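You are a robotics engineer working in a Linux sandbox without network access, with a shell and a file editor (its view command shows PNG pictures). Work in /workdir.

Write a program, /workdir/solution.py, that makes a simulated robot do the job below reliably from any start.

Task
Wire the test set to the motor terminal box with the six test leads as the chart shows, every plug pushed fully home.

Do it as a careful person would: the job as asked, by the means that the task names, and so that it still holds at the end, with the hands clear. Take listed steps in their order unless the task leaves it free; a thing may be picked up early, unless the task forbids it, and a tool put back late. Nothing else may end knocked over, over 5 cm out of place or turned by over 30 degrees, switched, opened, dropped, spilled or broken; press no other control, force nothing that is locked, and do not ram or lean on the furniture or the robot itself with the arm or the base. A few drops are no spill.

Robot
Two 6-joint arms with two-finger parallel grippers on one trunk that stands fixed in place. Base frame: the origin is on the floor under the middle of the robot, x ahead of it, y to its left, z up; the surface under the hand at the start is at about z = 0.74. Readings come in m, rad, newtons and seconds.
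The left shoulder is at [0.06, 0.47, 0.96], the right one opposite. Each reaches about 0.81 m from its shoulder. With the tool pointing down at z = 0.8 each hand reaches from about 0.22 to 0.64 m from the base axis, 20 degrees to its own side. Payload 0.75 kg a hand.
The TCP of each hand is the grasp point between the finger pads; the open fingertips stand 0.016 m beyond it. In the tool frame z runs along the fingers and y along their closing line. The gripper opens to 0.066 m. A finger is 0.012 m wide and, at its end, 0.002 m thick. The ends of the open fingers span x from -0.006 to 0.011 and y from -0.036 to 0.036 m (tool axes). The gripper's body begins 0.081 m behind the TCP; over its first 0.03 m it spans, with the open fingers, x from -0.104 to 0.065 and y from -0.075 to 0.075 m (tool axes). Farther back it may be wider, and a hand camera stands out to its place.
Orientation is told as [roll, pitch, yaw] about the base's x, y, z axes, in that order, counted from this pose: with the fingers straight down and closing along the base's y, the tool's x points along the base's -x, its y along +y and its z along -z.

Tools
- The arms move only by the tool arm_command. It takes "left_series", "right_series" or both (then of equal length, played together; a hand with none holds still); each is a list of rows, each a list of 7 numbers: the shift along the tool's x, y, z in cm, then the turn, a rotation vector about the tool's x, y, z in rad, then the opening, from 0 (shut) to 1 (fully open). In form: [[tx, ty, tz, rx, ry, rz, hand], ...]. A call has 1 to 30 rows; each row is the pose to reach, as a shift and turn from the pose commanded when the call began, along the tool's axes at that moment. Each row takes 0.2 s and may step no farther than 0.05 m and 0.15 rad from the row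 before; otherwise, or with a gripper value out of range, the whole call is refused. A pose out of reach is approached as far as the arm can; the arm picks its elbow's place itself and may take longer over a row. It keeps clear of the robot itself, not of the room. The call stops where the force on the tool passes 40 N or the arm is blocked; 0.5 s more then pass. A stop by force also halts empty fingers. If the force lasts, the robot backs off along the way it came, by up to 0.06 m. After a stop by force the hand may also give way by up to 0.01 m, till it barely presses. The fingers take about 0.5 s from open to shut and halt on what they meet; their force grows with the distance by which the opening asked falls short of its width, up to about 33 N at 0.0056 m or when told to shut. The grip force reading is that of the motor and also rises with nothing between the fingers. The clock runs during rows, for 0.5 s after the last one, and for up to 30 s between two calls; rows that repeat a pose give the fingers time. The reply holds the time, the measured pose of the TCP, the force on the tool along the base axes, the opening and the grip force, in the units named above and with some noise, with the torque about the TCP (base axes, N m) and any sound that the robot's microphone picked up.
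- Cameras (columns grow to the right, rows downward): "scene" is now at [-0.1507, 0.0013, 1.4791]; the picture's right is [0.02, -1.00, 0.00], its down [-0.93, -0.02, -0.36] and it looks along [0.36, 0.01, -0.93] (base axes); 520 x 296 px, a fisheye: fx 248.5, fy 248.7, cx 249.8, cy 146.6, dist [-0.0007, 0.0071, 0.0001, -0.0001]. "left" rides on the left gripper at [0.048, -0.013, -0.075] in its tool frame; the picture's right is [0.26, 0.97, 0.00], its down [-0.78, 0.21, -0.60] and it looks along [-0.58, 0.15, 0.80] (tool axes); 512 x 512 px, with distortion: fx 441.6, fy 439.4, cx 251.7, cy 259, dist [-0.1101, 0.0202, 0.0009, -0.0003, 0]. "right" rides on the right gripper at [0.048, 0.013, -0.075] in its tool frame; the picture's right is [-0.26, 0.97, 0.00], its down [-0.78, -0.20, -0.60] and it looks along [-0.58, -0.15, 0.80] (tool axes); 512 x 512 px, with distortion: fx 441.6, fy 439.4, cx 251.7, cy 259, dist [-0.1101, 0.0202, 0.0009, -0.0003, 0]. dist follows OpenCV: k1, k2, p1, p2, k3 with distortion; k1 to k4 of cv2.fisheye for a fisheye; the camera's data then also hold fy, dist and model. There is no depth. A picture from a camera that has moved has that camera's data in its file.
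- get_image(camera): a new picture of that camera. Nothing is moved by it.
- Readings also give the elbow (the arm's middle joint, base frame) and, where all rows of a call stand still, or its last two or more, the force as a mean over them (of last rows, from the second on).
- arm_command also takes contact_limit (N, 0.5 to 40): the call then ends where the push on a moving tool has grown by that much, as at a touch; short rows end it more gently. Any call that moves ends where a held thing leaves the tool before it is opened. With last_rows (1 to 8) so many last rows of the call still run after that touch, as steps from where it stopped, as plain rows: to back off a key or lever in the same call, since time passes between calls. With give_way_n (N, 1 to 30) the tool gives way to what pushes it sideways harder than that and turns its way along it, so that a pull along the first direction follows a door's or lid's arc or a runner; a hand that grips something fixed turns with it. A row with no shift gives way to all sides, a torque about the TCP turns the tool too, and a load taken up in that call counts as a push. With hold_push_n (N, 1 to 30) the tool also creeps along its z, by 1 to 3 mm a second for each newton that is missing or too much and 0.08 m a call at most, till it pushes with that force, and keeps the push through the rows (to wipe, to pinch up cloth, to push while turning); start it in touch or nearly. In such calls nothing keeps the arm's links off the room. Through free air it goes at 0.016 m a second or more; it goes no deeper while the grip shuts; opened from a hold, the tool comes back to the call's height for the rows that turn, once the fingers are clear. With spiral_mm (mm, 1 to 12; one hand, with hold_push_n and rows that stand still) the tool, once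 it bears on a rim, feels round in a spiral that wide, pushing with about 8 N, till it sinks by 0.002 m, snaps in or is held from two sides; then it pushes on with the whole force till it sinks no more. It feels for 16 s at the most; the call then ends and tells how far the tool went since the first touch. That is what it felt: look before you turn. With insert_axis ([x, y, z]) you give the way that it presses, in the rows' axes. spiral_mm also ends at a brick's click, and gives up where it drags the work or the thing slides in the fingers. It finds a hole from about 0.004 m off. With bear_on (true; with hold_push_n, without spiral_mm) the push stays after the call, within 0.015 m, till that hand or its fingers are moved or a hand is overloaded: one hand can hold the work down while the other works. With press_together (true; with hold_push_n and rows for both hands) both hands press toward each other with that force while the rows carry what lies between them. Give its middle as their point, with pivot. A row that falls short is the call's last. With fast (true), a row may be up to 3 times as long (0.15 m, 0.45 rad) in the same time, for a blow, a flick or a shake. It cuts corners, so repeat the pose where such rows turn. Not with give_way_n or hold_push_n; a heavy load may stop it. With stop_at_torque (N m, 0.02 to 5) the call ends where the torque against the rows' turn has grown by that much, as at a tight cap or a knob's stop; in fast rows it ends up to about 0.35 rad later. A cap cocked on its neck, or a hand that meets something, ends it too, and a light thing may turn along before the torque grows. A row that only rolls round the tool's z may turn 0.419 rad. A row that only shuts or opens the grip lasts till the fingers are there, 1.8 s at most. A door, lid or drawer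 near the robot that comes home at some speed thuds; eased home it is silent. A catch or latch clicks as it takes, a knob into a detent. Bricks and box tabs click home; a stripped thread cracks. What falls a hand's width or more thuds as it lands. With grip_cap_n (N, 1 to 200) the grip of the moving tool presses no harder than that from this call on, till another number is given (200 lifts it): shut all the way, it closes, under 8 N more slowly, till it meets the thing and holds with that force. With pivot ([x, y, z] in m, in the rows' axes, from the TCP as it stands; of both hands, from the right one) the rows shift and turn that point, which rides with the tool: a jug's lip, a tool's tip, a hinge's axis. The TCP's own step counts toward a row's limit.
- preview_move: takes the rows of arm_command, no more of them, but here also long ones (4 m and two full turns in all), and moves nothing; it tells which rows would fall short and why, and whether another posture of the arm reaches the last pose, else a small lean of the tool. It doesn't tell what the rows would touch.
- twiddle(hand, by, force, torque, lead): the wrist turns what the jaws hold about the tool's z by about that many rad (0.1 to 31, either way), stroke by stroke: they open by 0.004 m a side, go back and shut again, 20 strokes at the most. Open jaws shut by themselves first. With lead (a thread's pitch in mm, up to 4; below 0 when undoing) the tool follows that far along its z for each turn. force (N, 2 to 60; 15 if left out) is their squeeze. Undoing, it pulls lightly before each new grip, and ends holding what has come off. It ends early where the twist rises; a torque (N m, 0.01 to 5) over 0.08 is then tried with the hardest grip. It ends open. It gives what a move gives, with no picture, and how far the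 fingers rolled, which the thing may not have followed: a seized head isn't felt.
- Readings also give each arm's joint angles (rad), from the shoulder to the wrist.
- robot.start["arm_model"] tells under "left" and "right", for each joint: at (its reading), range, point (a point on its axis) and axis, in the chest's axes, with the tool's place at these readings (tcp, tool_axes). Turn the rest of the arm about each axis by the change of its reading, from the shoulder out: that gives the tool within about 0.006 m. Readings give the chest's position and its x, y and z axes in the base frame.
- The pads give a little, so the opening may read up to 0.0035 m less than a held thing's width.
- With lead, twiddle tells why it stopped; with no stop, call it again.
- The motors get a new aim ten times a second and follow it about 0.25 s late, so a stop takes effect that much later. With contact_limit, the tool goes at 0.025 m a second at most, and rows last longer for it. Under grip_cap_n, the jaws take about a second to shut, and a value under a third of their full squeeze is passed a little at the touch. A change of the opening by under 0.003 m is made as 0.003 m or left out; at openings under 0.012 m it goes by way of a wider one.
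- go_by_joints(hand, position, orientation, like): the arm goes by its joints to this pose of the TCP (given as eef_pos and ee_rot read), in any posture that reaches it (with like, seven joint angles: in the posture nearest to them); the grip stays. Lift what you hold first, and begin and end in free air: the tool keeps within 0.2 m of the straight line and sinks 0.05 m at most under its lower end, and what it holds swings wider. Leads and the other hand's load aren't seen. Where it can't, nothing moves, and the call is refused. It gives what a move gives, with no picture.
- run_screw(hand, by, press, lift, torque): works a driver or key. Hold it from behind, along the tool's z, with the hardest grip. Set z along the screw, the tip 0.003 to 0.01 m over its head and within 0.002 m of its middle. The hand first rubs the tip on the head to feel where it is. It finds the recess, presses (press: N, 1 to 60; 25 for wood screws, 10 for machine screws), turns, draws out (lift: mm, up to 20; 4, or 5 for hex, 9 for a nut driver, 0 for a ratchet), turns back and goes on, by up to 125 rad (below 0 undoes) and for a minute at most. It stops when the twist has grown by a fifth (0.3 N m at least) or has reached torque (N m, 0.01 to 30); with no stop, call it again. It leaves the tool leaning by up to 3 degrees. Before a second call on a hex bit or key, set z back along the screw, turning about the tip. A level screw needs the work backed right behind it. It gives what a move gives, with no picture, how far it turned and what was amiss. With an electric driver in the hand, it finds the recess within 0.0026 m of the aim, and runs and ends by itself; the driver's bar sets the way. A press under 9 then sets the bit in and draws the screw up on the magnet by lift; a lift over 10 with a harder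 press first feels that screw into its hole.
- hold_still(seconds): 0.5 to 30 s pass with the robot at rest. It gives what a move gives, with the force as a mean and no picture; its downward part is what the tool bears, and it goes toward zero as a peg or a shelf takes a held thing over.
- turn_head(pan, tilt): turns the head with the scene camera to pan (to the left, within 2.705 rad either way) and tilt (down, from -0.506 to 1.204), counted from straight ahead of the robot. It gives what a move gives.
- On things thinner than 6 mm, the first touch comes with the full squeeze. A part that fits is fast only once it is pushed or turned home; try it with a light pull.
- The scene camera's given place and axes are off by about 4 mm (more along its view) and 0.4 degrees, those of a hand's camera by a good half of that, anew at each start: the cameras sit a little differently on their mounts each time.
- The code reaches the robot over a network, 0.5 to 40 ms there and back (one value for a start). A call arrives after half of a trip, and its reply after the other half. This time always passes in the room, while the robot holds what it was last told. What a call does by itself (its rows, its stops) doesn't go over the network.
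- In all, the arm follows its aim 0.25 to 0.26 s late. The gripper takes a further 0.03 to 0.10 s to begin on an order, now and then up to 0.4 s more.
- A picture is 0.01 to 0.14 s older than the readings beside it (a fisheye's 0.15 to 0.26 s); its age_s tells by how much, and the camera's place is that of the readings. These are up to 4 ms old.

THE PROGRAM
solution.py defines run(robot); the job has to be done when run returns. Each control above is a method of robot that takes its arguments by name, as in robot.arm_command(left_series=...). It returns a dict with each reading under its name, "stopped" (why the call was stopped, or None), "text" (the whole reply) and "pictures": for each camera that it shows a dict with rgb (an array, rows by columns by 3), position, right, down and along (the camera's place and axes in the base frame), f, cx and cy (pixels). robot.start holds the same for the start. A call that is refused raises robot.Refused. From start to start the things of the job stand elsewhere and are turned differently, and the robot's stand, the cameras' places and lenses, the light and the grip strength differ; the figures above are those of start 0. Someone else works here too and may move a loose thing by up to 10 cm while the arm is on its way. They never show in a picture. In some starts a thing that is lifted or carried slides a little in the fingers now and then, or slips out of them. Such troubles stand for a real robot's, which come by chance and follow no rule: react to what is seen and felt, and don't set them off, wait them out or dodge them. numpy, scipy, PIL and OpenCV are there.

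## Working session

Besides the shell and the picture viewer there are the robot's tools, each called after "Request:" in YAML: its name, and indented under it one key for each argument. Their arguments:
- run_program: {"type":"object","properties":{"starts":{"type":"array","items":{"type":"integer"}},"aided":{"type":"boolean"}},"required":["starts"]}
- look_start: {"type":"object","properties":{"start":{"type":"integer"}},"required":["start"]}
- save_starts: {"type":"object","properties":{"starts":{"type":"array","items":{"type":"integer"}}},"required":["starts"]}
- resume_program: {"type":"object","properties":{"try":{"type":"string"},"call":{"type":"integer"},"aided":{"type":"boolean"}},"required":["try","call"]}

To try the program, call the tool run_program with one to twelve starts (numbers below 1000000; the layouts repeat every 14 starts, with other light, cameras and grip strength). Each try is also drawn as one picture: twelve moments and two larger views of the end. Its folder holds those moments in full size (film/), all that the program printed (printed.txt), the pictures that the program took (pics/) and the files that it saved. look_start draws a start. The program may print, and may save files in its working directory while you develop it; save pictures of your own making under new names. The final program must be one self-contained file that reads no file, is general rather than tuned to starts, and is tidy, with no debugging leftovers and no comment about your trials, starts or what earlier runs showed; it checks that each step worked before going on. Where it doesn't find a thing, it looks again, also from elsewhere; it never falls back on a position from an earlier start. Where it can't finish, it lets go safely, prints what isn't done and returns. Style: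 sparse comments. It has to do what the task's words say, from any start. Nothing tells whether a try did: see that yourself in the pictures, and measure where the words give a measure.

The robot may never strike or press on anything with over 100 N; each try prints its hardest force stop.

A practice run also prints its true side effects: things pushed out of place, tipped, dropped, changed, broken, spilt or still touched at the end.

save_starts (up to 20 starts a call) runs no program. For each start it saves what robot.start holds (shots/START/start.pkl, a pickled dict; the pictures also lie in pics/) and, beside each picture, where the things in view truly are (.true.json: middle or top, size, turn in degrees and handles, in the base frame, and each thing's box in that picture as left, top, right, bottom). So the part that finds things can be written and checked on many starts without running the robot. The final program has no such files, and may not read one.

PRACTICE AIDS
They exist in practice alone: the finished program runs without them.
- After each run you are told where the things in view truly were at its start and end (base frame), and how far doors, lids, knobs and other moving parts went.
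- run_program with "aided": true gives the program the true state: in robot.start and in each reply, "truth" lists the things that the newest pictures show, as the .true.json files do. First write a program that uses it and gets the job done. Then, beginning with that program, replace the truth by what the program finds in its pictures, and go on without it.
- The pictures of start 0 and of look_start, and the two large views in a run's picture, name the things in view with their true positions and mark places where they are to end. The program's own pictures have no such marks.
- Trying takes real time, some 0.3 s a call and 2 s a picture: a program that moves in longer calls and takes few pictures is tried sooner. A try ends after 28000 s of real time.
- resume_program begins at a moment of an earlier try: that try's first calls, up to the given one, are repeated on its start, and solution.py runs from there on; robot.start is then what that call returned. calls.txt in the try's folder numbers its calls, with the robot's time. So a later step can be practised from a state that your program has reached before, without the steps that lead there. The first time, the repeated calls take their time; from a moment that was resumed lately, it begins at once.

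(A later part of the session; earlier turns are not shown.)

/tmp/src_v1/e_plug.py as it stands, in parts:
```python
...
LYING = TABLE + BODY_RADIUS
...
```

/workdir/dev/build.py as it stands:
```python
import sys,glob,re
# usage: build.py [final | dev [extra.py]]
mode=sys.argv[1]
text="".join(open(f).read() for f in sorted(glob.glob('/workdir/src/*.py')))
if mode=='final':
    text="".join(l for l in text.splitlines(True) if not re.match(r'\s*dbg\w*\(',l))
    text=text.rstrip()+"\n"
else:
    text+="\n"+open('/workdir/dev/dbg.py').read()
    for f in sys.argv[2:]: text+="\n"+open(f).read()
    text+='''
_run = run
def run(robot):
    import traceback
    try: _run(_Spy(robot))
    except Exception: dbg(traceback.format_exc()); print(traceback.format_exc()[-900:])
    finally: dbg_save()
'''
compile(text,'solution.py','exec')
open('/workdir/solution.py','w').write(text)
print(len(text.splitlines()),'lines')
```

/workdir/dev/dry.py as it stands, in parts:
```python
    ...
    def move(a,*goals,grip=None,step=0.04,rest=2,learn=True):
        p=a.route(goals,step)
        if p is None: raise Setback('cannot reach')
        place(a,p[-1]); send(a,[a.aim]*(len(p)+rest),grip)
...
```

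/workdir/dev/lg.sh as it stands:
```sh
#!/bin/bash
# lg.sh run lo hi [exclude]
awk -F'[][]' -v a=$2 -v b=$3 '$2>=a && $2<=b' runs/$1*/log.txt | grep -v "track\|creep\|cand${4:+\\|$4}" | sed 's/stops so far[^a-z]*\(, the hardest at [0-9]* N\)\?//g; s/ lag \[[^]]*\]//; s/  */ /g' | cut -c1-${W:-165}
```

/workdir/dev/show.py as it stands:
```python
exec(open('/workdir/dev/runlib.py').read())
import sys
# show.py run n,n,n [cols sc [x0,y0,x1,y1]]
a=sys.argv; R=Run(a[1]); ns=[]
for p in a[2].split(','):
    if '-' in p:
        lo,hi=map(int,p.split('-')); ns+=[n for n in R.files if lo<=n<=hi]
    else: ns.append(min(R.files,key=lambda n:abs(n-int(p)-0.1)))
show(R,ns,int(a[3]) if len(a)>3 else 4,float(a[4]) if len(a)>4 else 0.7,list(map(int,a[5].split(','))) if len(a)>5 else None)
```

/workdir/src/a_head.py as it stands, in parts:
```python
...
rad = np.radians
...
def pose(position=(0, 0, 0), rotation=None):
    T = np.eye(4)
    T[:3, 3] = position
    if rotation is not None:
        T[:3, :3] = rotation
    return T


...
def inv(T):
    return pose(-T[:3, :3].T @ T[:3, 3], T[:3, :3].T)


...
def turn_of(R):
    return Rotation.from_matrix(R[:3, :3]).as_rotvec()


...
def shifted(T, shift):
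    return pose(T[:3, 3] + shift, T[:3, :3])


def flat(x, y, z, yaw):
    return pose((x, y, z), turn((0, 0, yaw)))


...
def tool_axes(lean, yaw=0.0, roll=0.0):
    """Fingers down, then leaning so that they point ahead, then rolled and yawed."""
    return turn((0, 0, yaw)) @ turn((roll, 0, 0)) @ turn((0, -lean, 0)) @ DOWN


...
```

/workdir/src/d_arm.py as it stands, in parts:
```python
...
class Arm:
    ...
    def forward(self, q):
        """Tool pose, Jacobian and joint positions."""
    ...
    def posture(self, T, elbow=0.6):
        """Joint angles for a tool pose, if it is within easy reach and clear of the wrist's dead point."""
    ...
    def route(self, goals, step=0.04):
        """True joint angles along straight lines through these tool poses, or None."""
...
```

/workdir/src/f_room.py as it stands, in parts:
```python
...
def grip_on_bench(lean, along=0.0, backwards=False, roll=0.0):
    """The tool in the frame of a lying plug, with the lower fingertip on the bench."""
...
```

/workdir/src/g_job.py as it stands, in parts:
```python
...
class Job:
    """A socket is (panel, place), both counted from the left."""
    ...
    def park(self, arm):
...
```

```bash
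cd /workdir && python dev/show.py 012_start1 333-372,440-472 8 0.36; dev/lg.sh 012_start1 333 384 "tip\|held"
```

```text
[333] plugs white [([313.0, -23.0], -30, 0.83), ([445.0, 271.0], 24, 0.81)]
[333] == direct white left [0.445 0.271] 24 (0, 4)
[334] mv left [426.5 259.2 791.7] q [0.73, 0.48, 1.99, -0.9, 0.69, 1.83] F [-4.1 3.2 2.3] op 0.0244 
[335] refit [0.8 0.7 1. ] [1. 1. 1.]
[335] hover [450.8 275.1 729.3] 25.52 0.007143
[336] mv left [439.6 266.2 758.5] q [0.7, 0.58, 1.96, -0.99, 0.64, 1.91] F [-7.9 3.4 8.4] op 0.0236 
[337] refit [0.8 0.9 1. ] [1. 1. 1.]
[337] hover [445.3 271.1 738.9] 25.49 0.00684
[338] mv left [439.4 266.1 758.5] q [0.7, 0.59, 1.96, -1.01, 0.65, 1.93] F [-23.6 8.8 29.3] op 0.0236 stopped in row 4 (left hand): the force on the tool passed its 
[338] !! setback the left hand met something
[339] mv left [375.8 237.8 873.9] q [0.88, 0.24, 2.02, -0.71, 0.93, 1.73] F [-0.1 0.7 -4.1] op 0.0244 
[340] mv left [384. 269.7 878.9] q [0.54, 0.25, 1.87, -0.01, 1.08, 0.23] F [-1. 0. -3.9] op 0.066 
[341] plugs white [([445.0, 271.0], 24, 0.8)]
[342] mv left [252.9 -24.3 881. ] q [1.22, 0.71, 1.1, -0.01, 1.38, 0.91] F [-3.4 9.3 -0.4] op 0.066 
[343] plugs white [([313.0, -23.0], -30, 0.83), ([445.0, 271.0], 24, 0.8)]
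[343] == direct white left [0.445 0.271] 24 (0, 4)
[344] mv left [430.7 264.9 793.8] q [0.62, 0.47, 1.91, -0.47, 0.71, 1.34] F [-4.7 2.9 1.9] op 0.0241 
[345] refit [0.8246 0.875 0.8 ] [1. 1. 1.]
[345] hover [441.6 268.3 736.4] 25.59 0.004371
[346] mv left [434. 264.4 763.7] q [0.62, 0.55, 1.89, -0.52, 0.65, 1.42] F [-5. 3. 2.6] op 0.0241 
[347] refit [0.8 0.6 1. ] [1. 1. 1.]
[347] hover [440.6 268.5 738.9] 25.96 0.0009585
[348] mv left [436.6 264. 758.3] q [0.62, 0.57, 1.88, -0.53, 0.65, 1.43] F [-20.9 7.9 27.7] op 0.0217 
[348] landed [-2.1 -3.6 8. ]
[348] !! setback the fingers did not get down beside the white plug
[349] mv left [403.3 247.8 876.6] q [0.71, 0.27, 1.89, -0.39, 0.95, 1.33] F [-0.2 0.4 -4.1] op 0.0241 
[350] mv left [385.1 268.9 881.2] q [0.54, 0.25, 1.86, -0.01, 1.09, 0.22] F [ 6.1 -4.3 -1.7] op 0.0658 
[351] plugs white [([445.0, 271.0], 24, 0.8)]
[352] mv left [252.2 -23.7 880.4] q [1.22, 0.71, 1.1, -0.02, 1.38, 0.91] F [-3.4 9.6 -0.1] op 0.0658 
[353] plugs white [([313.0, -23.0], -31, 0.84), ([445.0, 271.0], 24, 0.8)]
[353] == direct white left [0.445 0.271] 24 (0, 4)
[354] mv left [430.7 264.5 793.1] q [0.59, 0.49, 1.85, -0.32, 0.77, 1.18] F [-4.1 2.7 2.1] op 0.0241 
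[355] refit [0.9 1. 1. ] [1. 1. 1.]
[355] hover [432.2 263.4 746.9] 25.87 0.01484
[356] mv left [417.5 258.6 796.4] q [0.62, 0.46, 1.88, -0.33, 0.76, 1.26] F [ 6. -4.1 -3.9] op 0.0241 
[357] refit [0.8 1. 1. ] [1. 1. 1.]
[357] hover [431.5 263.5 746.8] 25.75 0.0007295
[358] mv left [422.3 257.8 775.2] q [0.62, 0.52, 1.88, -0.35, 0.71, 1.27] F [-4.7 2.9 2.3] op 0.0241 
[359] refit [0.8 1. 1. ] [1. 1. 1.]
[359] hover [431.5 263.5 746.7] 25.9 4.372e-05
[360] mv left [424.3 258.1 758.1] q [0.61, 0.57, 1.87, -0.36, 0.67, 1.28] F [-6.8 3.8 4.2] op 0.0241 
[360] landed [ 0.1 -1.8 0.2]
[361] mv left [424.6 257.9 758. ] q [0.61, 0.57, 1.87, -0.37, 0.67, 1.29] F [-2.6 0.3 12.2] op 0.0234 
[361] landed [ 0.4 -2. 0.1]
[362] mv left [425.2 257. 757.8] q [0.61, 0.57, 1.87, -0.37, 0.67, 1.3] F [-4.1 0.8 12.9] op 0.012 
[363] mv left [414.5 253.8 807.5] q [0.63, 0.44, 1.88, -0.31, 0.79, 1.25] F [ 5. -3.8 -3.6] op 0.012 
[365] mv left [452. 80.4 822.4] q [0.84, 0.75, 1.23, -0.24, 1.04, 0.89] F [-7.2 7.6 1.1] op 0.012 
[367] mv left [470.1 80.6 809.5] q [0.84, 0.82, 1.15, -0.23, 1.06, 0.87] F [-7.8 8. 0.5] op 0.012 
[369] mv left [478.7 81.6 810.6] q [0.83, 0.83, 1.13, -0.24, 1.05, 0.86] F [-7.1 7.6 1.3] op 0.012 
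[371] mv left [485.6 82.9 809.6] q [0.81, 0.85, 1.1, -0.23, 1.07, 0.86] F [-8.3 8.2 0.9] op 0.012 
[373] mv left [489.2 81.3 812.2] q [0.81, 0.86, 1.07, -0.23, 1.09, 0.85] F [-8.1 8.7 1. ] op 0.0118 
[375] mv left [493.9 81.5 810. ] q [0.8, 0.88, 1.04, -0.22, 1.1, 0.82] F [-9.2 8.9 0.9] op 0.0118 
[377] mv left [499.6 80.9 810.3] q [0.8, 0.88, 1.03, -0.23, 1.08, 0.82] F [-4.4 4. 1.7] op 0.0118 
[378] feel 0 [ 5.1 -0.7 2.5] [-4.4 4. 1.7]
[379] mv left [471.5 86.2 814.6] q [0.71, 0.76, 1.26, 0.19, 0.94, 0.56] F [ 7.9 -7.5 -3.2] op 0.0118 
[381] mv left [484.9 84. 810.6] q [0.75, 0.82, 1.14, -0.01, 1.02, 0.69] F [-7.6 7.8 1.1] op 0.0118 
[383] mv left [494.5 86.4 810.8] q [0.73, 0.85, 1.09, -0.01, 1.05, 0.68] F [-8.9 7.4 0.9] op 0.0118 
```

View /workdir/dev/v.png

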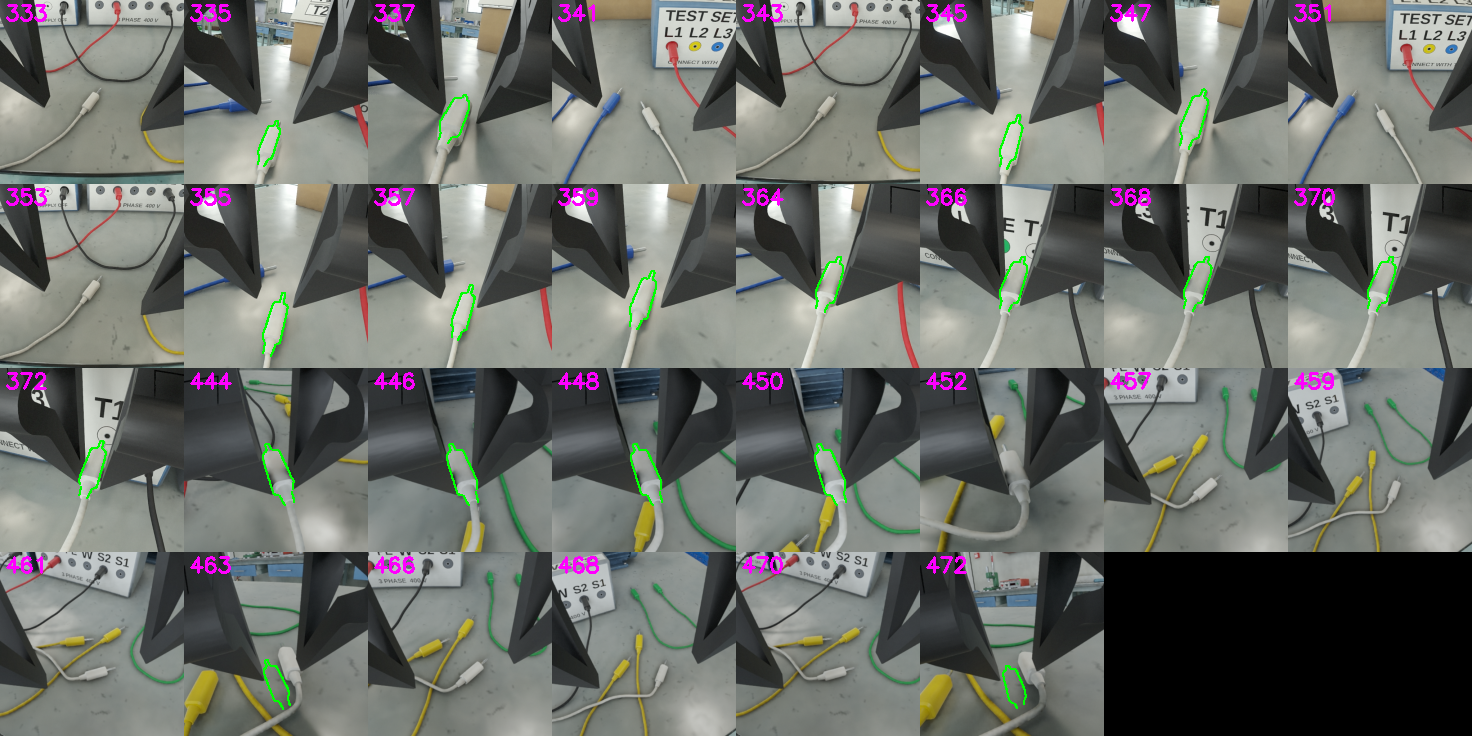

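```bash
cd /workdir && awk -F'[][]' '$2>=429 && $2<=450' runs/012_start1/log.txt | grep "track\|mv\|hover" | sed 's/ lag .*//' | cut -c1-130; grep panels runs/012_*/log.txt | cut -c1-150; python dev/show.py 012_start1 604-680 10 0.3
```

```text
[429] track True 475 397 0.9002 168.5 0.2154 [ 3.4  5.1  4.9  3.8 -9.   7.2]
[430]   mv left [280.  321.4 979.2] q [0.76, -0.43, 2.29, -0.29, 1.09, 0.83]
[431]   mv left [ 249.8  402.1 1050. ] q [0.5, -0.74, 2.24, -0.18, 1.37, 0.46]
[432]   mv right [305.7 -10.4 795.7] q [1.13, 0.84, 1.16, -0.15, 1.24, 2.07]
[433] track True 239 89 0.5394 23.9 0.2773 [  5.5   9.1  37.6 -20.7  -2.7   0.5]
[433] hover [284.5   4.7 769.4] -50.3 0.04108
[434]   mv right [275.   16.5 821.7] q [1.16, 0.85, 1.13, -0.17, 1.29, 2.14]
[435] track False 288 47 0.2327 1.796 0.08942 [-0.6  4.9 -3.1 -8.7  2.3  7.9]
[435] hover [282.6   5.4 770.7] -49.44 0.002036
[436]   mv right [273.8  14.5 797.4] q [1.16, 0.88, 1.17, -0.17, 1.23, 2.12]
[437] track True 217 77 0.372 6.181 0.2181 [ 1.9  5.4  8.7 -3.6  8.2 -7.9]
[437] track False 217 77 0.3702 6.18 0.218 [ 1.9  5.4  8.7 -3.6  8.2 -7.8]
[437] hover [283.5   6.2 769.7] -49.44 0.001255
[438]   mv right [276.5  16.4 798.7] q [1.15, 0.88, 1.16, -0.17, 1.22, 2.13]
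[439] track True 242 84 0.4421 11.47 0.1667 [ -0.6  -1.8  -8.7   0.1 -10.8   5.9]
[439] track False 242 84 0.4421 11.47 0.1638 [ -0.6  -1.8  -8.7  -0.  -10.9   5.6]
[439] hover [283.7   6.3 769.9] -49.51 0.0002383
[440]   mv right [279.2  12.5 779.8] q [1.15, 0.9, 1.18, -0.17, 1.19, 2.13]
[441]   mv right [279.2  12.7 779.7] q [1.15, 0.9, 1.18, -0.17, 1.18, 2.14]
[442]   mv right [279.7  13.6 779.3] q [1.15, 0.9, 1.18, -0.18, 1.18, 2.14]
[443]   mv right [273.1  20.1 821.8] q [1.16, 0.87, 1.1, -0.16, 1.31, 2.13]
[445]   mv right [ 449.8 -231.6  817.7] q [0.54, 0.43, 1.94, -0.22, 0.58, 0.78]
[446] track False 386 24 0.06957 8.877 0.8496 [-0.4  2.5 -2.5  9.9 -5.8  3.5]
[447]   mv right [ 421.3 -232.1  831.8] q [0.59, 0.34, 2.04, -0.23, 0.58, 0.82]
[448] track False 306 45 0.1471 13.75 0.244 [-5.9  2.4  1.6  6.5 -7.5 18.6]
[449]   mv right [ 389.2 -228.8  864.6] q [0.64, 0.21, 2.11, -0.22, 0.64, 0.87]
[450] track True 294 38 0.1392 3.357 0.3474 [ -2.2 -14.4   2.3   6.7   4.7  10.4]
runs/012_start0/log.txt:[20] panels [ 0.548  0.141  0.     0.548 -0.131  0.   ] [ 0.5377  0.1366 -0.0018  0.537  -0.134  -0.0034] [[0], [0, 1], [0], [
runs/012_start1/log.txt:[22] panels [ 0.536  0.137  0.     0.536 -0.131  0.   ] [ 0.5461  0.1398 -0.0079  0.538  -0.1354  0.0022] [[], [1], [0], [1], 
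runs/012_start2/log.txt:[20] panels [ 0.54   0.129  0.     0.54  -0.139  0.   ] [ 0.5379  0.1334 -0.0025  0.5376 -0.1367  0.0015] [[0], [0, 1], [0], [
runs/012_start3/log.txt:[20] panels [ 0.5259  0.081   0.0262  0.528  -0.191   0.    ] [ 0.5374  0.0856  0.0008  0.5375 -0.1844  0.0048] [[0], [0, 1], 
runs/012_start4/log.txt:[20] panels [ 0.532  0.237  0.     0.532 -0.031  0.   ] [ 0.5384  0.2365  0.0023  0.5392 -0.0343  0.0096] [[0], [0, 1], [0], [
runs/012_start5/log.txt:[22] panels [ 0.528   0.089   0.      0.5288 -0.1829  0.0262] [ 0.5339  0.0821  0.0022  0.5357 -0.1866  0.0036] [[0], [0, 1], 
```

View /workdir/dev/v.png

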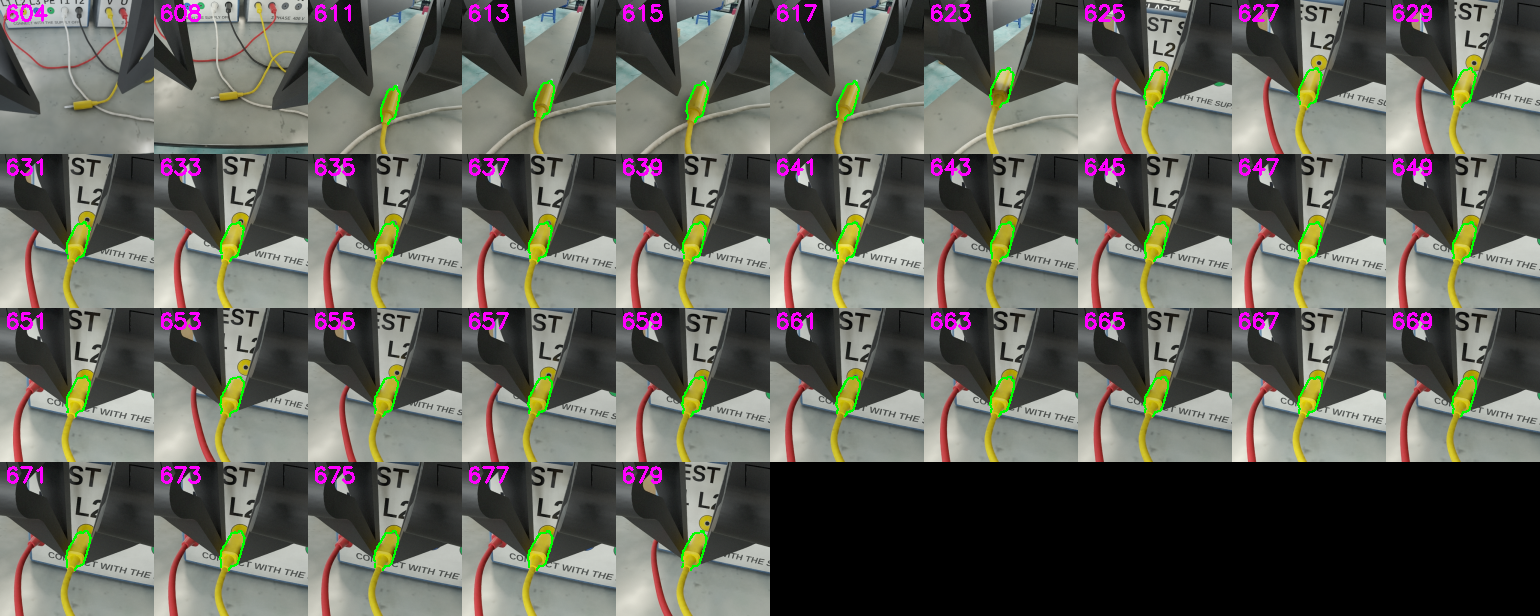

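```bash
cd /workdir && python dev/show.py 012_start1 617,623,625,631,637,779,781,785 4 1.5 130,170,390,430; dev/lg.sh 012_start1 611 640 "mv" | head -30;  dev/lg.sh 012_start1 764 800 "mv" | head -24
```

```text
[611] refit [1. 0.8 1. ] [0.8 1. 1. ]
[611] hover [294.8 37. 756.6] 97.57 0.00618
[613] refit [0.9 0.8 1. ] [0.8 1. 1. ]
[613] hover [294.8 37.3 755.5] 97.87 0.0002661
[615] refit [0.9 1. 1. ] [0.8 1. 1. ]
[615] hover [294.6 37.6 755.5] 98.12 0.0003379
[617] refit [0.9 0.8 1. ] [1. 1. 1.]
[617] hover [295.3 37.4 756. ] 98.3 0.0007569
[618] landed [-1.4 -1.4 -0.8]
[619] landed [-1.2 -0.9 -2.7]
[620] landed [-0.9 -1. -3.7]
[623] held [ -5.3 -0.4 -0.2 -7.9 169.9 -50.8] [1. 0.5 1. ] [0.6 1. 1. ]
[625] held [-0.0248 -0.0016 -0.0048 0.0585 0.1581 0.0964] [0.9 0.9 1. ] [0.6 1. 1. ]
[627] held [-0.0192 -0.0132 0.003 0.1642 0.1423 0.2241] [1. 0.7 1. ] [0.6 1. 1. ]
[629] held [-0.0235 -0.0172 -0.0019 0.2664 -0.0338 0.4384] [1. 0.9 1. ] [0.6 1. 1. ]
[629] tip -0.018 [-17.5 0.7 -1.3]
[631] held [ 0.0073 -0.0238 0.0233 0.5001 0.1 0.8558] [1. 1. 1.] [0.6 1. 1. ]
[631] tip -0.011 [-11.5 0.5 -0.3]
[633] held [-0.0366 -0.0355 -0.0077 0.4816 -0.0722 0.9354] [0.9 0.9 1. ] [0.6 1. 1. ]
[633] tip -0.005 [-4.9 0.7 -0.9]
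[635] held [-0.0252 -0.0054 -0.0059 0.4793 0.1106 0.8731] [1. 0.9 1. ] [0.6 1. 1. ]
[635] tip -0.001 [ 0.2 0.3 -1. ]
[637] held [-0.0115 -0.013 0.0062 0.4231 0.1202 0.7789] [1. 0.9 1. ] [0.6 1. 1. ]
[637] feel 0 [ 0.7 0.5 -1. ] [-9.6 5. 1.7]
[639] held [-0. -0. -0. 0.6 -0.3 1.2] [1. 0.9 1. ] [0.6 1. 1. ]
[639] feel 1 [ 1.3 0.5 -0.9] [-11.7 6.8 3.3]
[764] plugs yellow [([353.0, 204.0], 73, 0.9)]
[764] == direct yellow left [0.3535 0.2038] 73 (0, 1)
[766] refit [0.9 0.6 1. ] [1. 1. 1.]
[766] hover [351.9 200.6 755.6] 72.89 0.003631
[768] refit [0.9 0.8 1. ] [1. 1. 1.]
[768] hover [352.1 200.9 755. ] 72.92 0.0003406
[769] landed [-0.4 -0.6 -2.1]
[770] landed [ 0.5 -0.4 -5.5]
[771] landed [ 0.4 -0.4 -6.8]
[774] held [ -4.4 -0.5 -1.6 -22.4 131.1 -2.6] [1. 0.7 1. ] [0.6 1. 1. ]
[776] held [-0.0018 0.0187 -0.0117 -0.3439 -0.2059 -0.7094] [1. 0.7 1. ] [0.6 1. 1. ]
[778] held [ 0.0067 0.0047 -0.002 -0.2776 -0.0786 -0.5085] [1. 0.6 1. ] [0.6 1. 1. ]
[780] held [ 0.0016 0.0026 -0.0055 -0.2902 -0.2437 -0.5343] [1. 0.5 1. ] [0.6 1. 1. ]
[780] tip -0.018 [-18.2 1.1 -0.9]
[782] held [ 0.0006 0.0063 -0.0087 -0.2802 -0.5426 -0.5319] [0.9 1. 1. ] [0.6 1. 1. ]
[782] tip -0.011 [-11. -1.6 0. ]
[784] held [ 0.009 0.002 -0.0004 -0.1877 -0.3264 -0.3155] [0.9 0.9 1. ] [0.7 1. 1. ]
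[784] tip -0.005 [-5.2 0.4 -0.8]
[786] held [ 0.0031 0.0003 -0.0028 -0.1429 -0.118 -0.1537] [0.9 0.9 1. ] [0.7 1. 1. ]
[786] tip -0.001 [-0.883 0.0033 -0.3986]
[788] held [ 0.0116 -0.0107 0.0137 -0.163 -0.1143 -0.0889] [0.9 0.7 1. ] [0.7 1. 1. ]
[788] feel 0 [ 1.9 0.4 -1.6] [-7.1 3.5 0.7]
[790] held [ 0.0719 0.0038 0.0776 -0.3667 0.5816 -0.6624] [0.9 1. 1. ] [0.7 1. 1. ]
[790] feel 1 [ 3. -0. 0.3] [-10.1 4.9 -1.1]
```

View /workdir/dev/v.png

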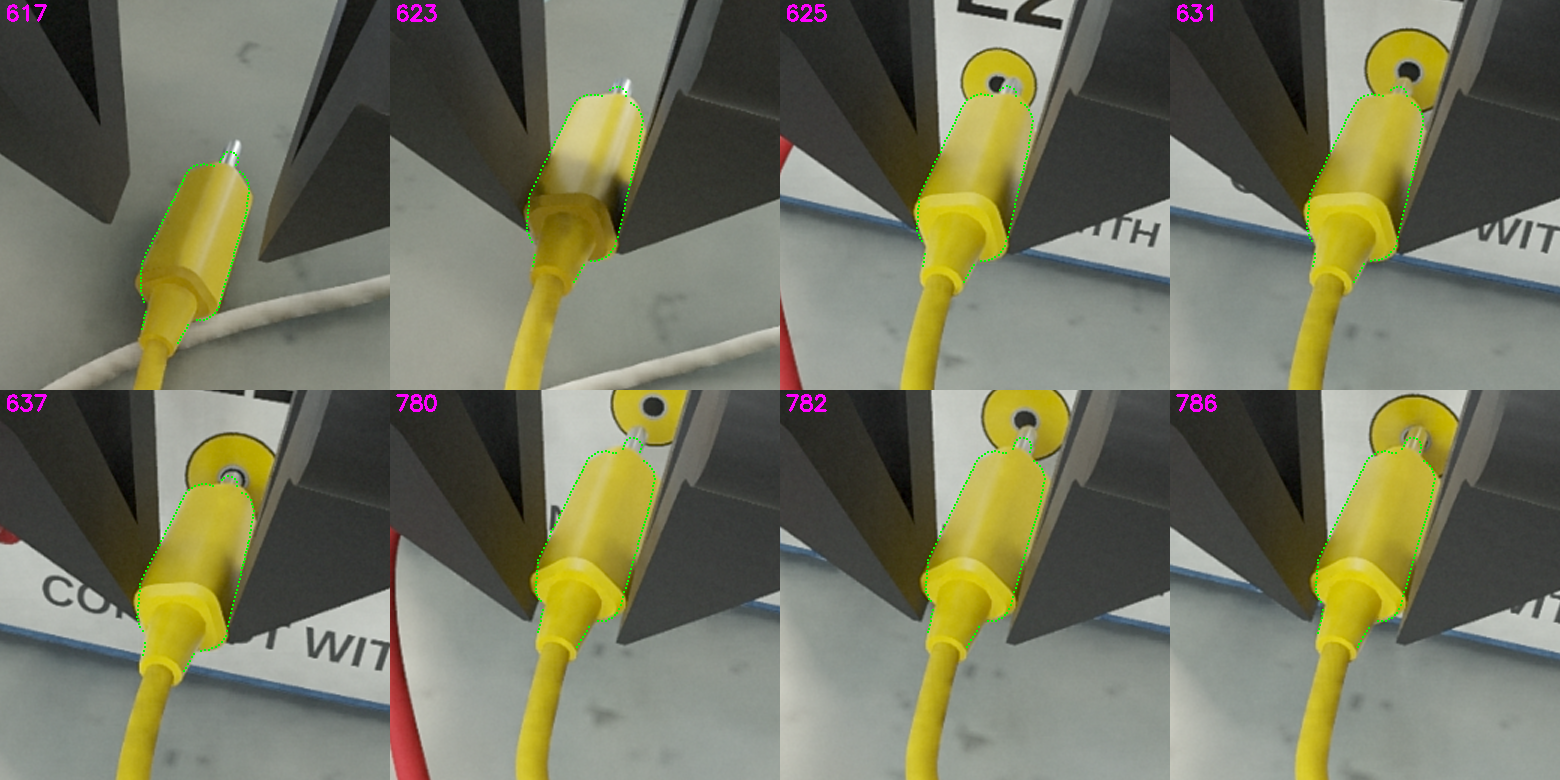

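```bash
cd /workdir && python dev/show.py 012_start3 310-345 8 0.36; dev/lg.sh 012_start3 310 345 "mv" | head -30; cp dev/v.png dev/v2.png;  python dev/show.py 012_start5 222-245,262-274,350-366 8 0.36; dev/lg.sh 012_start5 222 245 | head -40
```

```text
[310] plugs white [([466.0, 182.0], 60, 0.8), ([328.0, -30.0], 7, 0.7)]
[310] == direct white left [0.466 0.182] 60 (0, 4)
[312] refit [1. 0.7 1. ] [1. 1. 1.]
[312] hover [462.4 179.3 751.9] 54.57 0.004478
[314] refit [0.7172 0.625 0.75 ] [1. 1. 1.]
[314] hover [467.2 187.8 742.1] 51.83 0.00968
[316] refit [0.7788 0.0476 0.913 ] [1. 1. 1.]
[316] hover [475.5 201. 729.5] 47.07 0.01567
[316] !! setback the white plug cannot be taken that way
[319] plugs white [([466.0, 182.0], 59, 0.8)]
[321] plugs white [([466.0, 182.0], 59, 0.8)]
[323] plugs white [([466.0, 182.0], 59, 0.8), ([328.0, -30.0], 7, 0.71)]
[323] == direct white left [0.466 0.182] 59 (0, 4)
[325] refit [1. 0.8 0.9] [1. 1. 1.]
[325] hover [463.2 180.8 751.7] 53.98 0.003043
[327] refit [0.8 0.4 1. ] [1. 1. 1.]
[327] hover [469.9 198.4 741.6] 56.12 0.01886
[327] !! setback the white plug cannot be taken that way
[330] plugs white [([466.0, 182.0], 58, 0.79)]
[332] plugs white [([466.0, 182.0], 58, 0.79)]
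[334] plugs white [([466.0, 182.0], 58, 0.79), ([328.0, -30.0], 7, 0.71)]
[334] == direct white left [0.466 0.182] 58 (0, 4)
[336] refit [1. 0.7 0.9] [1. 1. 1.]
[336] hover [462.7 180. 752.2] 54.49 0.003824
[338] refit [0.8495 0.25 0.6 ] [1. 1. 1.]
[338] hover [464. 183.1 749.3] 53.47 0.003344
[340] refit [0.8 1. 0.5] [1. 1. 1.]
[340] hover [468.9 189.7 744.5] 54.29 0.008278
[342] refit [0.8 0. 1. ] [1. 0. 1.]
[342] hover [462.2 179.9 752.4] 55.29 0.01193
[222] plugs black []
[223] mv right [ 233.7 -130.9 945.3] q [1.08, 0.14, 1.79, 0.06, 1.22, 0.86] F [3.9 6.8 0.1] op 0.0661 
[224] plugs black []
[225] mv right [ 434.4 -271. 944.9] q [0.46, 0.28, 1.59, 0.06, 1.29, 0.25] F [-6.7 -3.4 -1.3] op 0.0661 
[226] plugs black [([428.0, -156.0], 6, 0.66)]
[227] mv right [ 232.4 -267.3 946.3] q [0.85, -0.22, 2.2, 0.06, 1.17, 0.64] F [4.2 3.8 0.5] op 0.0661 
[228] plugs black [([428.0, -156.0], 6, 0.66)]
[229] mv right [405.2 -1.2 928.2] q [0.95, 0.8, 0.78, -0.06, 1.44, 0.75] F [ -7.3 -10.6 -1.6] op 0.0661 
[230] plugs black [([428.0, -156.0], 6, 0.66)]
[231] mv right [ 335.1 -339.1 944.9] q [0.42, -0.08, 2.05, 0.06, 1.18, 0.2] F [ 5.2 2.9 -0.1] op 0.0661 
[232] plugs black [([428.0, -156.0], 6, 0.66)]
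[232] == direct black right [ 0.428 -0.156] 6 (1, 4)
[233] mv right [ 405. -158.5 790.7] q [0.87, 0.51, 1.93, -0.82, 0.48, 1.56] F [-3.7 -4.1 2.7] op 0.0241 
[234] refit [0.8641 0.7692 0.9286] [1. 1. 1.]
[234] hover [ 434. -151.2 741.9] -2.755 0.007673
[235] mv right [ 420.6 -149.5 770.8] q [0.87, 0.61, 1.82, -0.79, 0.55, 1.67] F [-4.4 -5.7 5.5] op 0.0239 
[236] refit [1. 0.4 1. ] [1. 1. 1.]
[236] hover [ 427.8 -150.7 745.7] -3.747 0.006142
[237] mv right [ 417.1 -152.1 770.7] q [0.87, 0.6, 1.84, -0.82, 0.56, 1.7] F [ 5.2 4.6 -3.3] op 0.0241 
[238] refit [0.9904 0.5455 0.7647] [1. 1. 1.]
[238] hover [ 427. -150.8 746.3] -3.667 0.0008075
[239] mv right [ 412.6 -150.6 771.1] q [0.89, 0.6, 1.84, -0.81, 0.57, 1.7] F [ 4.9 5.4 -4.7] op 0.0241 
[240] refit [1. 0.5 0.8] [1. 1. 1.]
[240] hover [ 427.2 -150.7 746.4] -3.695 0.0002194
[241] mv right [ 419.2 -139.8 769.7] q [0.89, 0.62, 1.81, -0.84, 0.55, 1.72] F [-14.9 -9.5 24. ] op 0.0256 
[241] landed [-3.5 10.6 12. ]
[241] !! setback the fingers did not get down beside the black plug
[242] mv right [ 354.6 -137.5 874.4] q [1.03, 0.3, 1.92, -0.65, 0.78, 1.59] F [ 3.5 5.7 -2.7] op 0.0241 
[243] mv right [ 366.7 -153.2 890. ] q [0.78, 0.39, 1.62, 0.05, 1.14, 0.55] F [-6. -5.3 -0.1] op 0.0661 
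[244] plugs black []
[245] mv right [ 345.3 -116.6 953.2] q [0.87, 0.37, 1.42, 0.06, 1.36, 1.1] F [-4.8 -6.2 -1.4] op 0.0661 
```

View /workdir/dev/v2.png

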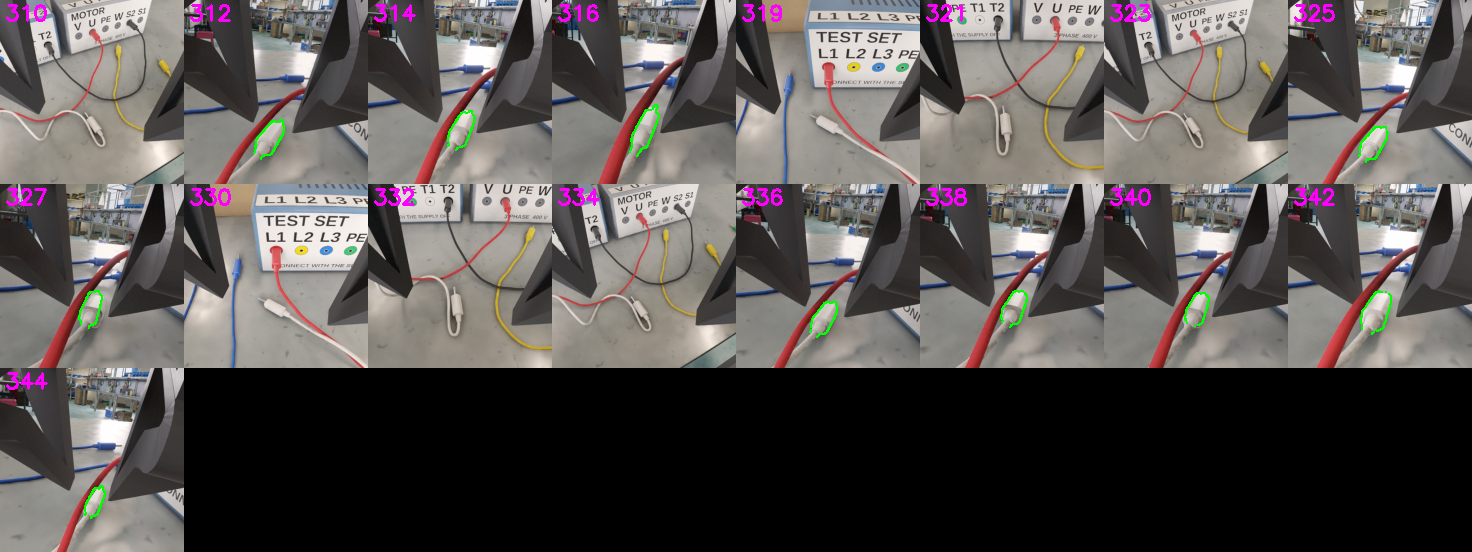

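View /workdir/dev/v.png

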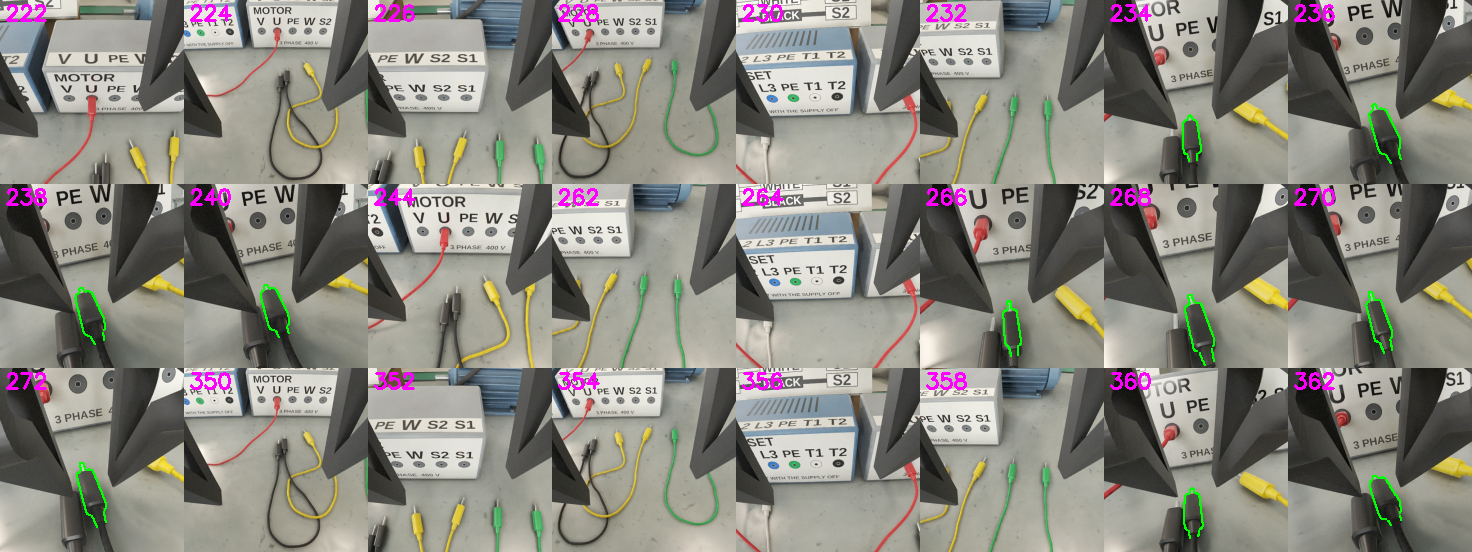

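```bash
cd /workdir && python dev/show.py 012_start1 133-156 6 0.45; dev/lg.sh 012_start1 135 153 "refit" | head -40; cp dev/v.png dev/v2.png; python dev/show.py 012_start5 46-92,175-215 9 0.33; grep "== lay" runs/012_start5/log.txt | head -4;  grep -c thud runs/012_*/log.txt
```

```text
[135] == lay red left [0.445 0.035] -22 to [ 0.33 -0.005] 0 0.09061
[136] mv left [430. 46.4 795.1] q [0.91, 0.75, 1.38, -0.33, 0.75, 0.69] F [-5.5 6.6 1.6] op 0.0241 
[137] hover [444.4 35.8 746.8] -20.91 0.0009441
[138] mv left [437. 39.9 774.1] q [0.93, 0.82, 1.31, -0.33, 0.75, 0.73] F [-5.3 7.6 2.8] op 0.0241 
[139] hover [444.7 37.2 745.6] -21.76 0.001479
[140] mv left [441. 37.1 758.2] q [0.93, 0.87, 1.27, -0.32, 0.74, 0.72] F [-10.5 11.8 8.3] op 0.0244 
[140] landed [-1.1 -1.2 1.1]
[141] mv left [443.5 38.5 757.8] q [0.92, 0.88, 1.27, -0.32, 0.75, 0.73] F [-9.7 12.1 8.7] op 0.0118 
[142] mv left [423.8 45. 795.9] q [0.95, 0.75, 1.36, -0.31, 0.79, 0.72] F [ 6. -8.2 -4.1] op 0.0118 
[143] held [ -0.4 -0.1 0.2 -3.9 -11.3 2.2] [1. 1. 1.] [0.7 1. 1. ]
[144] mv left [329.4 -4.8 783. ] q [1.19, 0.83, 1.27, -0.45, 1.0, 1.39] F [-3.5 9. 1.9] op 0.0118 
[146] mv left [328.1 -4.6 756.7] q [1.19, 0.88, 1.26, -0.46, 0.96, 1.42] F [-2.5 8.3 3.1] op 0.0118 
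[147] mv left [328.1 -5.4 756.9] q [1.19, 0.88, 1.26, -0.46, 0.95, 1.41] F [-2.1 4.8 3.2] op 0.0241 
[148] mv left [309.5 -3.2 798.6] q [1.22, 0.78, 1.3, -0.44, 1.03, 1.41] F [ 3.6 -10.1 -4.1] op 0.024 
[149] mv left [278.3 -3.8 870.9] q [1.28, 0.63, 1.3, -0.41, 1.19, 1.39] F [ 0.2 0.9 -4.5] op 0.0238 heard: thud
[150] mv left [272.3 -7.6 881.4] q [1.16, 0.69, 1.11, 0.01, 1.39, 0.82] F [-4.9 10.2 -0.3] op 0.0657 
[151] plugs red [([318.0, -21.0], -69, 0.91)]
[151] == direct red right [ 0.3175 -0.0206] -69 (1, 1)
[152] mv left [278.5 318.4 980.6] q [0.78, -0.42, 2.29, -0.3, 1.1, 0.83] F [ 2.4 -4.1 1.4] op 0.0657 
[153] mv left [ 249.5 399.6 1050.3] q [0.51, -0.74, 2.24, -0.19, 1.37, 0.47] F [-0.8 -0.5 -3.7] op 0.0657 
[153] !! setback no clear way to [ 0.31 -0. 0.79]
[50] == lay white left [0.47  0.183] 15 to [0.41  0.213] 0 0.1507
[71] == lay black right [ 0.436 -0.104] 8 to [ 0.41  -0.134] 0 0.382
[175] == lay yellow right [ 0.488 -0.211] -15 to [ 0.37  -0.211] 0 0.485
[194] == lay yellow right [ 0.3939 -0.2189] 23 to [ 0.45   -0.2039] 0 0.4788
runs/012_start0/log.txt:0
runs/012_start1/log.txt:3
runs/012_start2/log.txt:0
runs/012_start3/log.txt:0
runs/012_start4/log.txt:0
runs/012_start5/log.txt:1
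```

View /workdir/dev/v2.png

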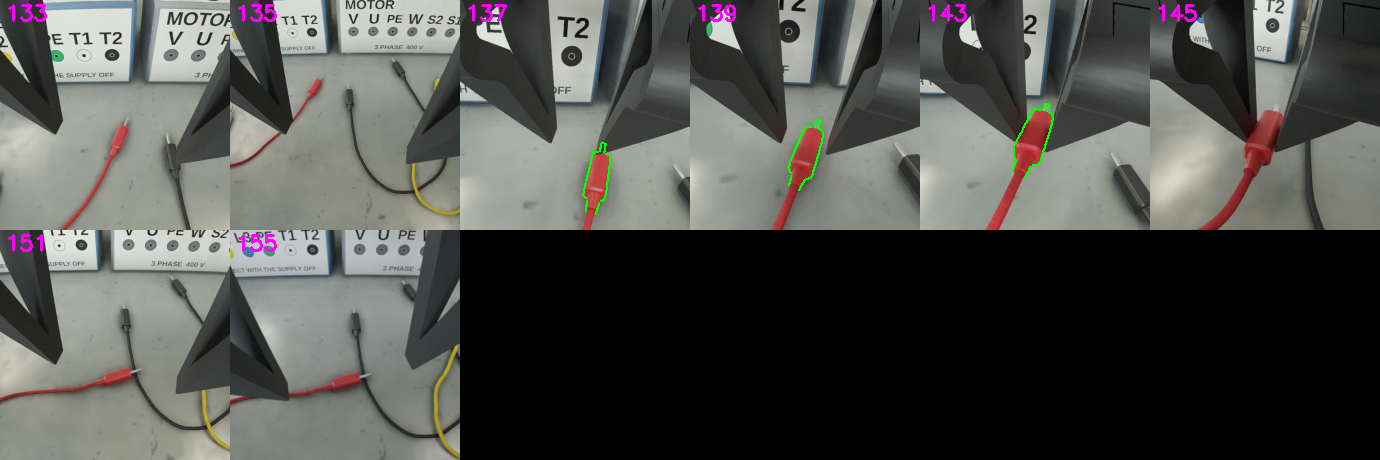

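View /workdir/dev/v.png

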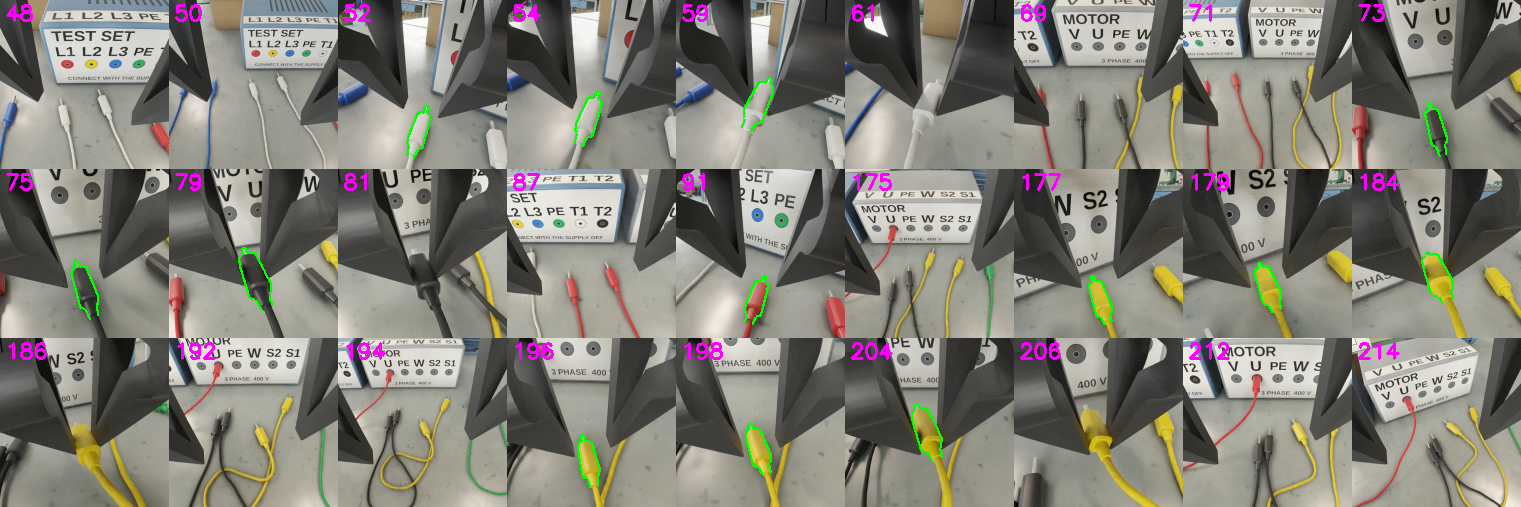

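```bash
cd /workdir && cat > dev/e5.py <<'E'
def run(robot):
    job=Job(robot); rng=np.random.default_rng(1); out=[]
    for a in job.arms: job.park(a)
    for a in job.arms:
        a.move(pose((0.40,0.15*a.side,0.90),tool_axes(rad(15))))
        n=0
        while n<260:
            T=flat(rng.uniform(0.2,0.36),a.side*rng.uniform(-0.2,0.45),LYING+rng.choice([0,0,0.04,0.12,0.2]),rng.uniform(-np.pi,np.pi) if rng.random()<0.5 else rng.uniform(-1.2,1.2))@grip_on_bench(rad(rng.uniform(0,38)),0,False,rad(rng.choice([0,0,15,-15,28,-28])))
            if a.posture(T,0.5) is None: continue
            path=a.route([shifted(T,(0.08,0,0.01)),T],0.012)
            if path is None: continue
            k0=[k for k,q in enumerate(path) if np.linalg.norm(a.forward(q)[0][:3,3]-T[:3,3])<0.082][0]
            path=path[1:k0:max(1,k0//18+1)]+path[k0:]
            path=path[-30:]
            B=[inv(a.aim)@a.forward(q)[0] for q in path]
            rows=[[*(100*M[:3,3]).tolist(),*turn_of(M).tolist(),1.0] for M in B]
            try: r=robot.preview_move(**{a.name+'_series':rows}); text=r['text']
            except robot.Refused as e: text='REFUSED '+str(e)
            out.append((a.name,np.array(path),text)); n+=1
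        job.park(a)
    _pk.dump(out,open('prev.pkl','wb'))
    print(out[0][2][:600]); print([t for _,_,t in out if 'body' in t][0][:900])
E
python dev/build.py dev dev/e5.py
```

```text
1703 lines
```

Request:
run_program:
  starts: [0]

```text
start 0: the program ran to its end; ended at 41 s after 528 calls; force stops 0; side effects: none; picture: runs/013_start0/film.png
truly, at the start (base frame, m): blue test lead middle [0.419, 0.464, 0.743]; blue plug middle [0.51, 0.356, 0.746], turned -126.0 degrees; white test lead middle [0.389, 0.308, 0.743]; white plug middle [0.515, 0.254, 0.746], turned -128.0 degrees; white plug middle [0.474, 0.2, 0.746], turned -127.0 degrees; red test lead middle [0.358, 0.106, 0.743]; red plug middle [0.498, 0.088, 0.746], turned -111.0 degrees; red plug middle [0.474, 0.025, 0.746], turned -111.0 degrees; black test lead middle [0.294, -0.044, 0.743]; black plug middle [0.43, -0.025, 0.746], turned -96.0 degrees; black plug middle [0.423, -0.092, 0.746], turned -96.0 degrees; yellow test lead middle [0.36, -0.27, 0.743]; yellow plug middle [0.468, -0.179, 0.746], turned -64.0 degrees; yellow plug middle [0.498, -0.24, 0.746], turned -64.0 degrees; green test lead middle [0.387, -0.379, 0.743]; green plug middle [0.503, -0.306, 0.746], turned -72.0 degrees
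truly, at the end (base frame, m): blue test lead middle [0.419, 0.464, 0.743]; blue plug middle [0.51, 0.356, 0.746], turned -126.0 degrees; white test lead middle [0.389, 0.308, 0.743]; white plug middle [0.515, 0.254, 0.746], turned -128.0 degrees; white plug middle [0.474, 0.2, 0.746], turned -127.0 degrees; red test lead middle [0.358, 0.106, 0.743]; red plug middle [0.498, 0.088, 0.746], turned -111.0 degrees; red plug middle [0.474, 0.025, 0.746], turned -111.0 degrees; black test lead middle [0.294, -0.044, 0.743]; black plug middle [0.423, -0.092, 0.746], turned -96.0 degrees; yellow test lead middle [0.36, -0.27, 0.743]; yellow plug middle [0.468, -0.179, 0.746], turned -64.0 degrees; yellow plug middle [0.498, -0.24, 0.746], turned -64.0 degrees; green test lead middle [0.387, -0.379, 0.743]; green plug middle [0.503, -0.306, 0.746], turned -72.0 degrees; green plug middle [0.524, -0.371, 0.746], turned -72.0 degrees
every row is in reach
left hand would fall short: row 17, 18, 19 (row 17: the arm would meet the robot's body; short by 0.008 m and 0.0 rad; no clear posture reaches the last pose from here)
```

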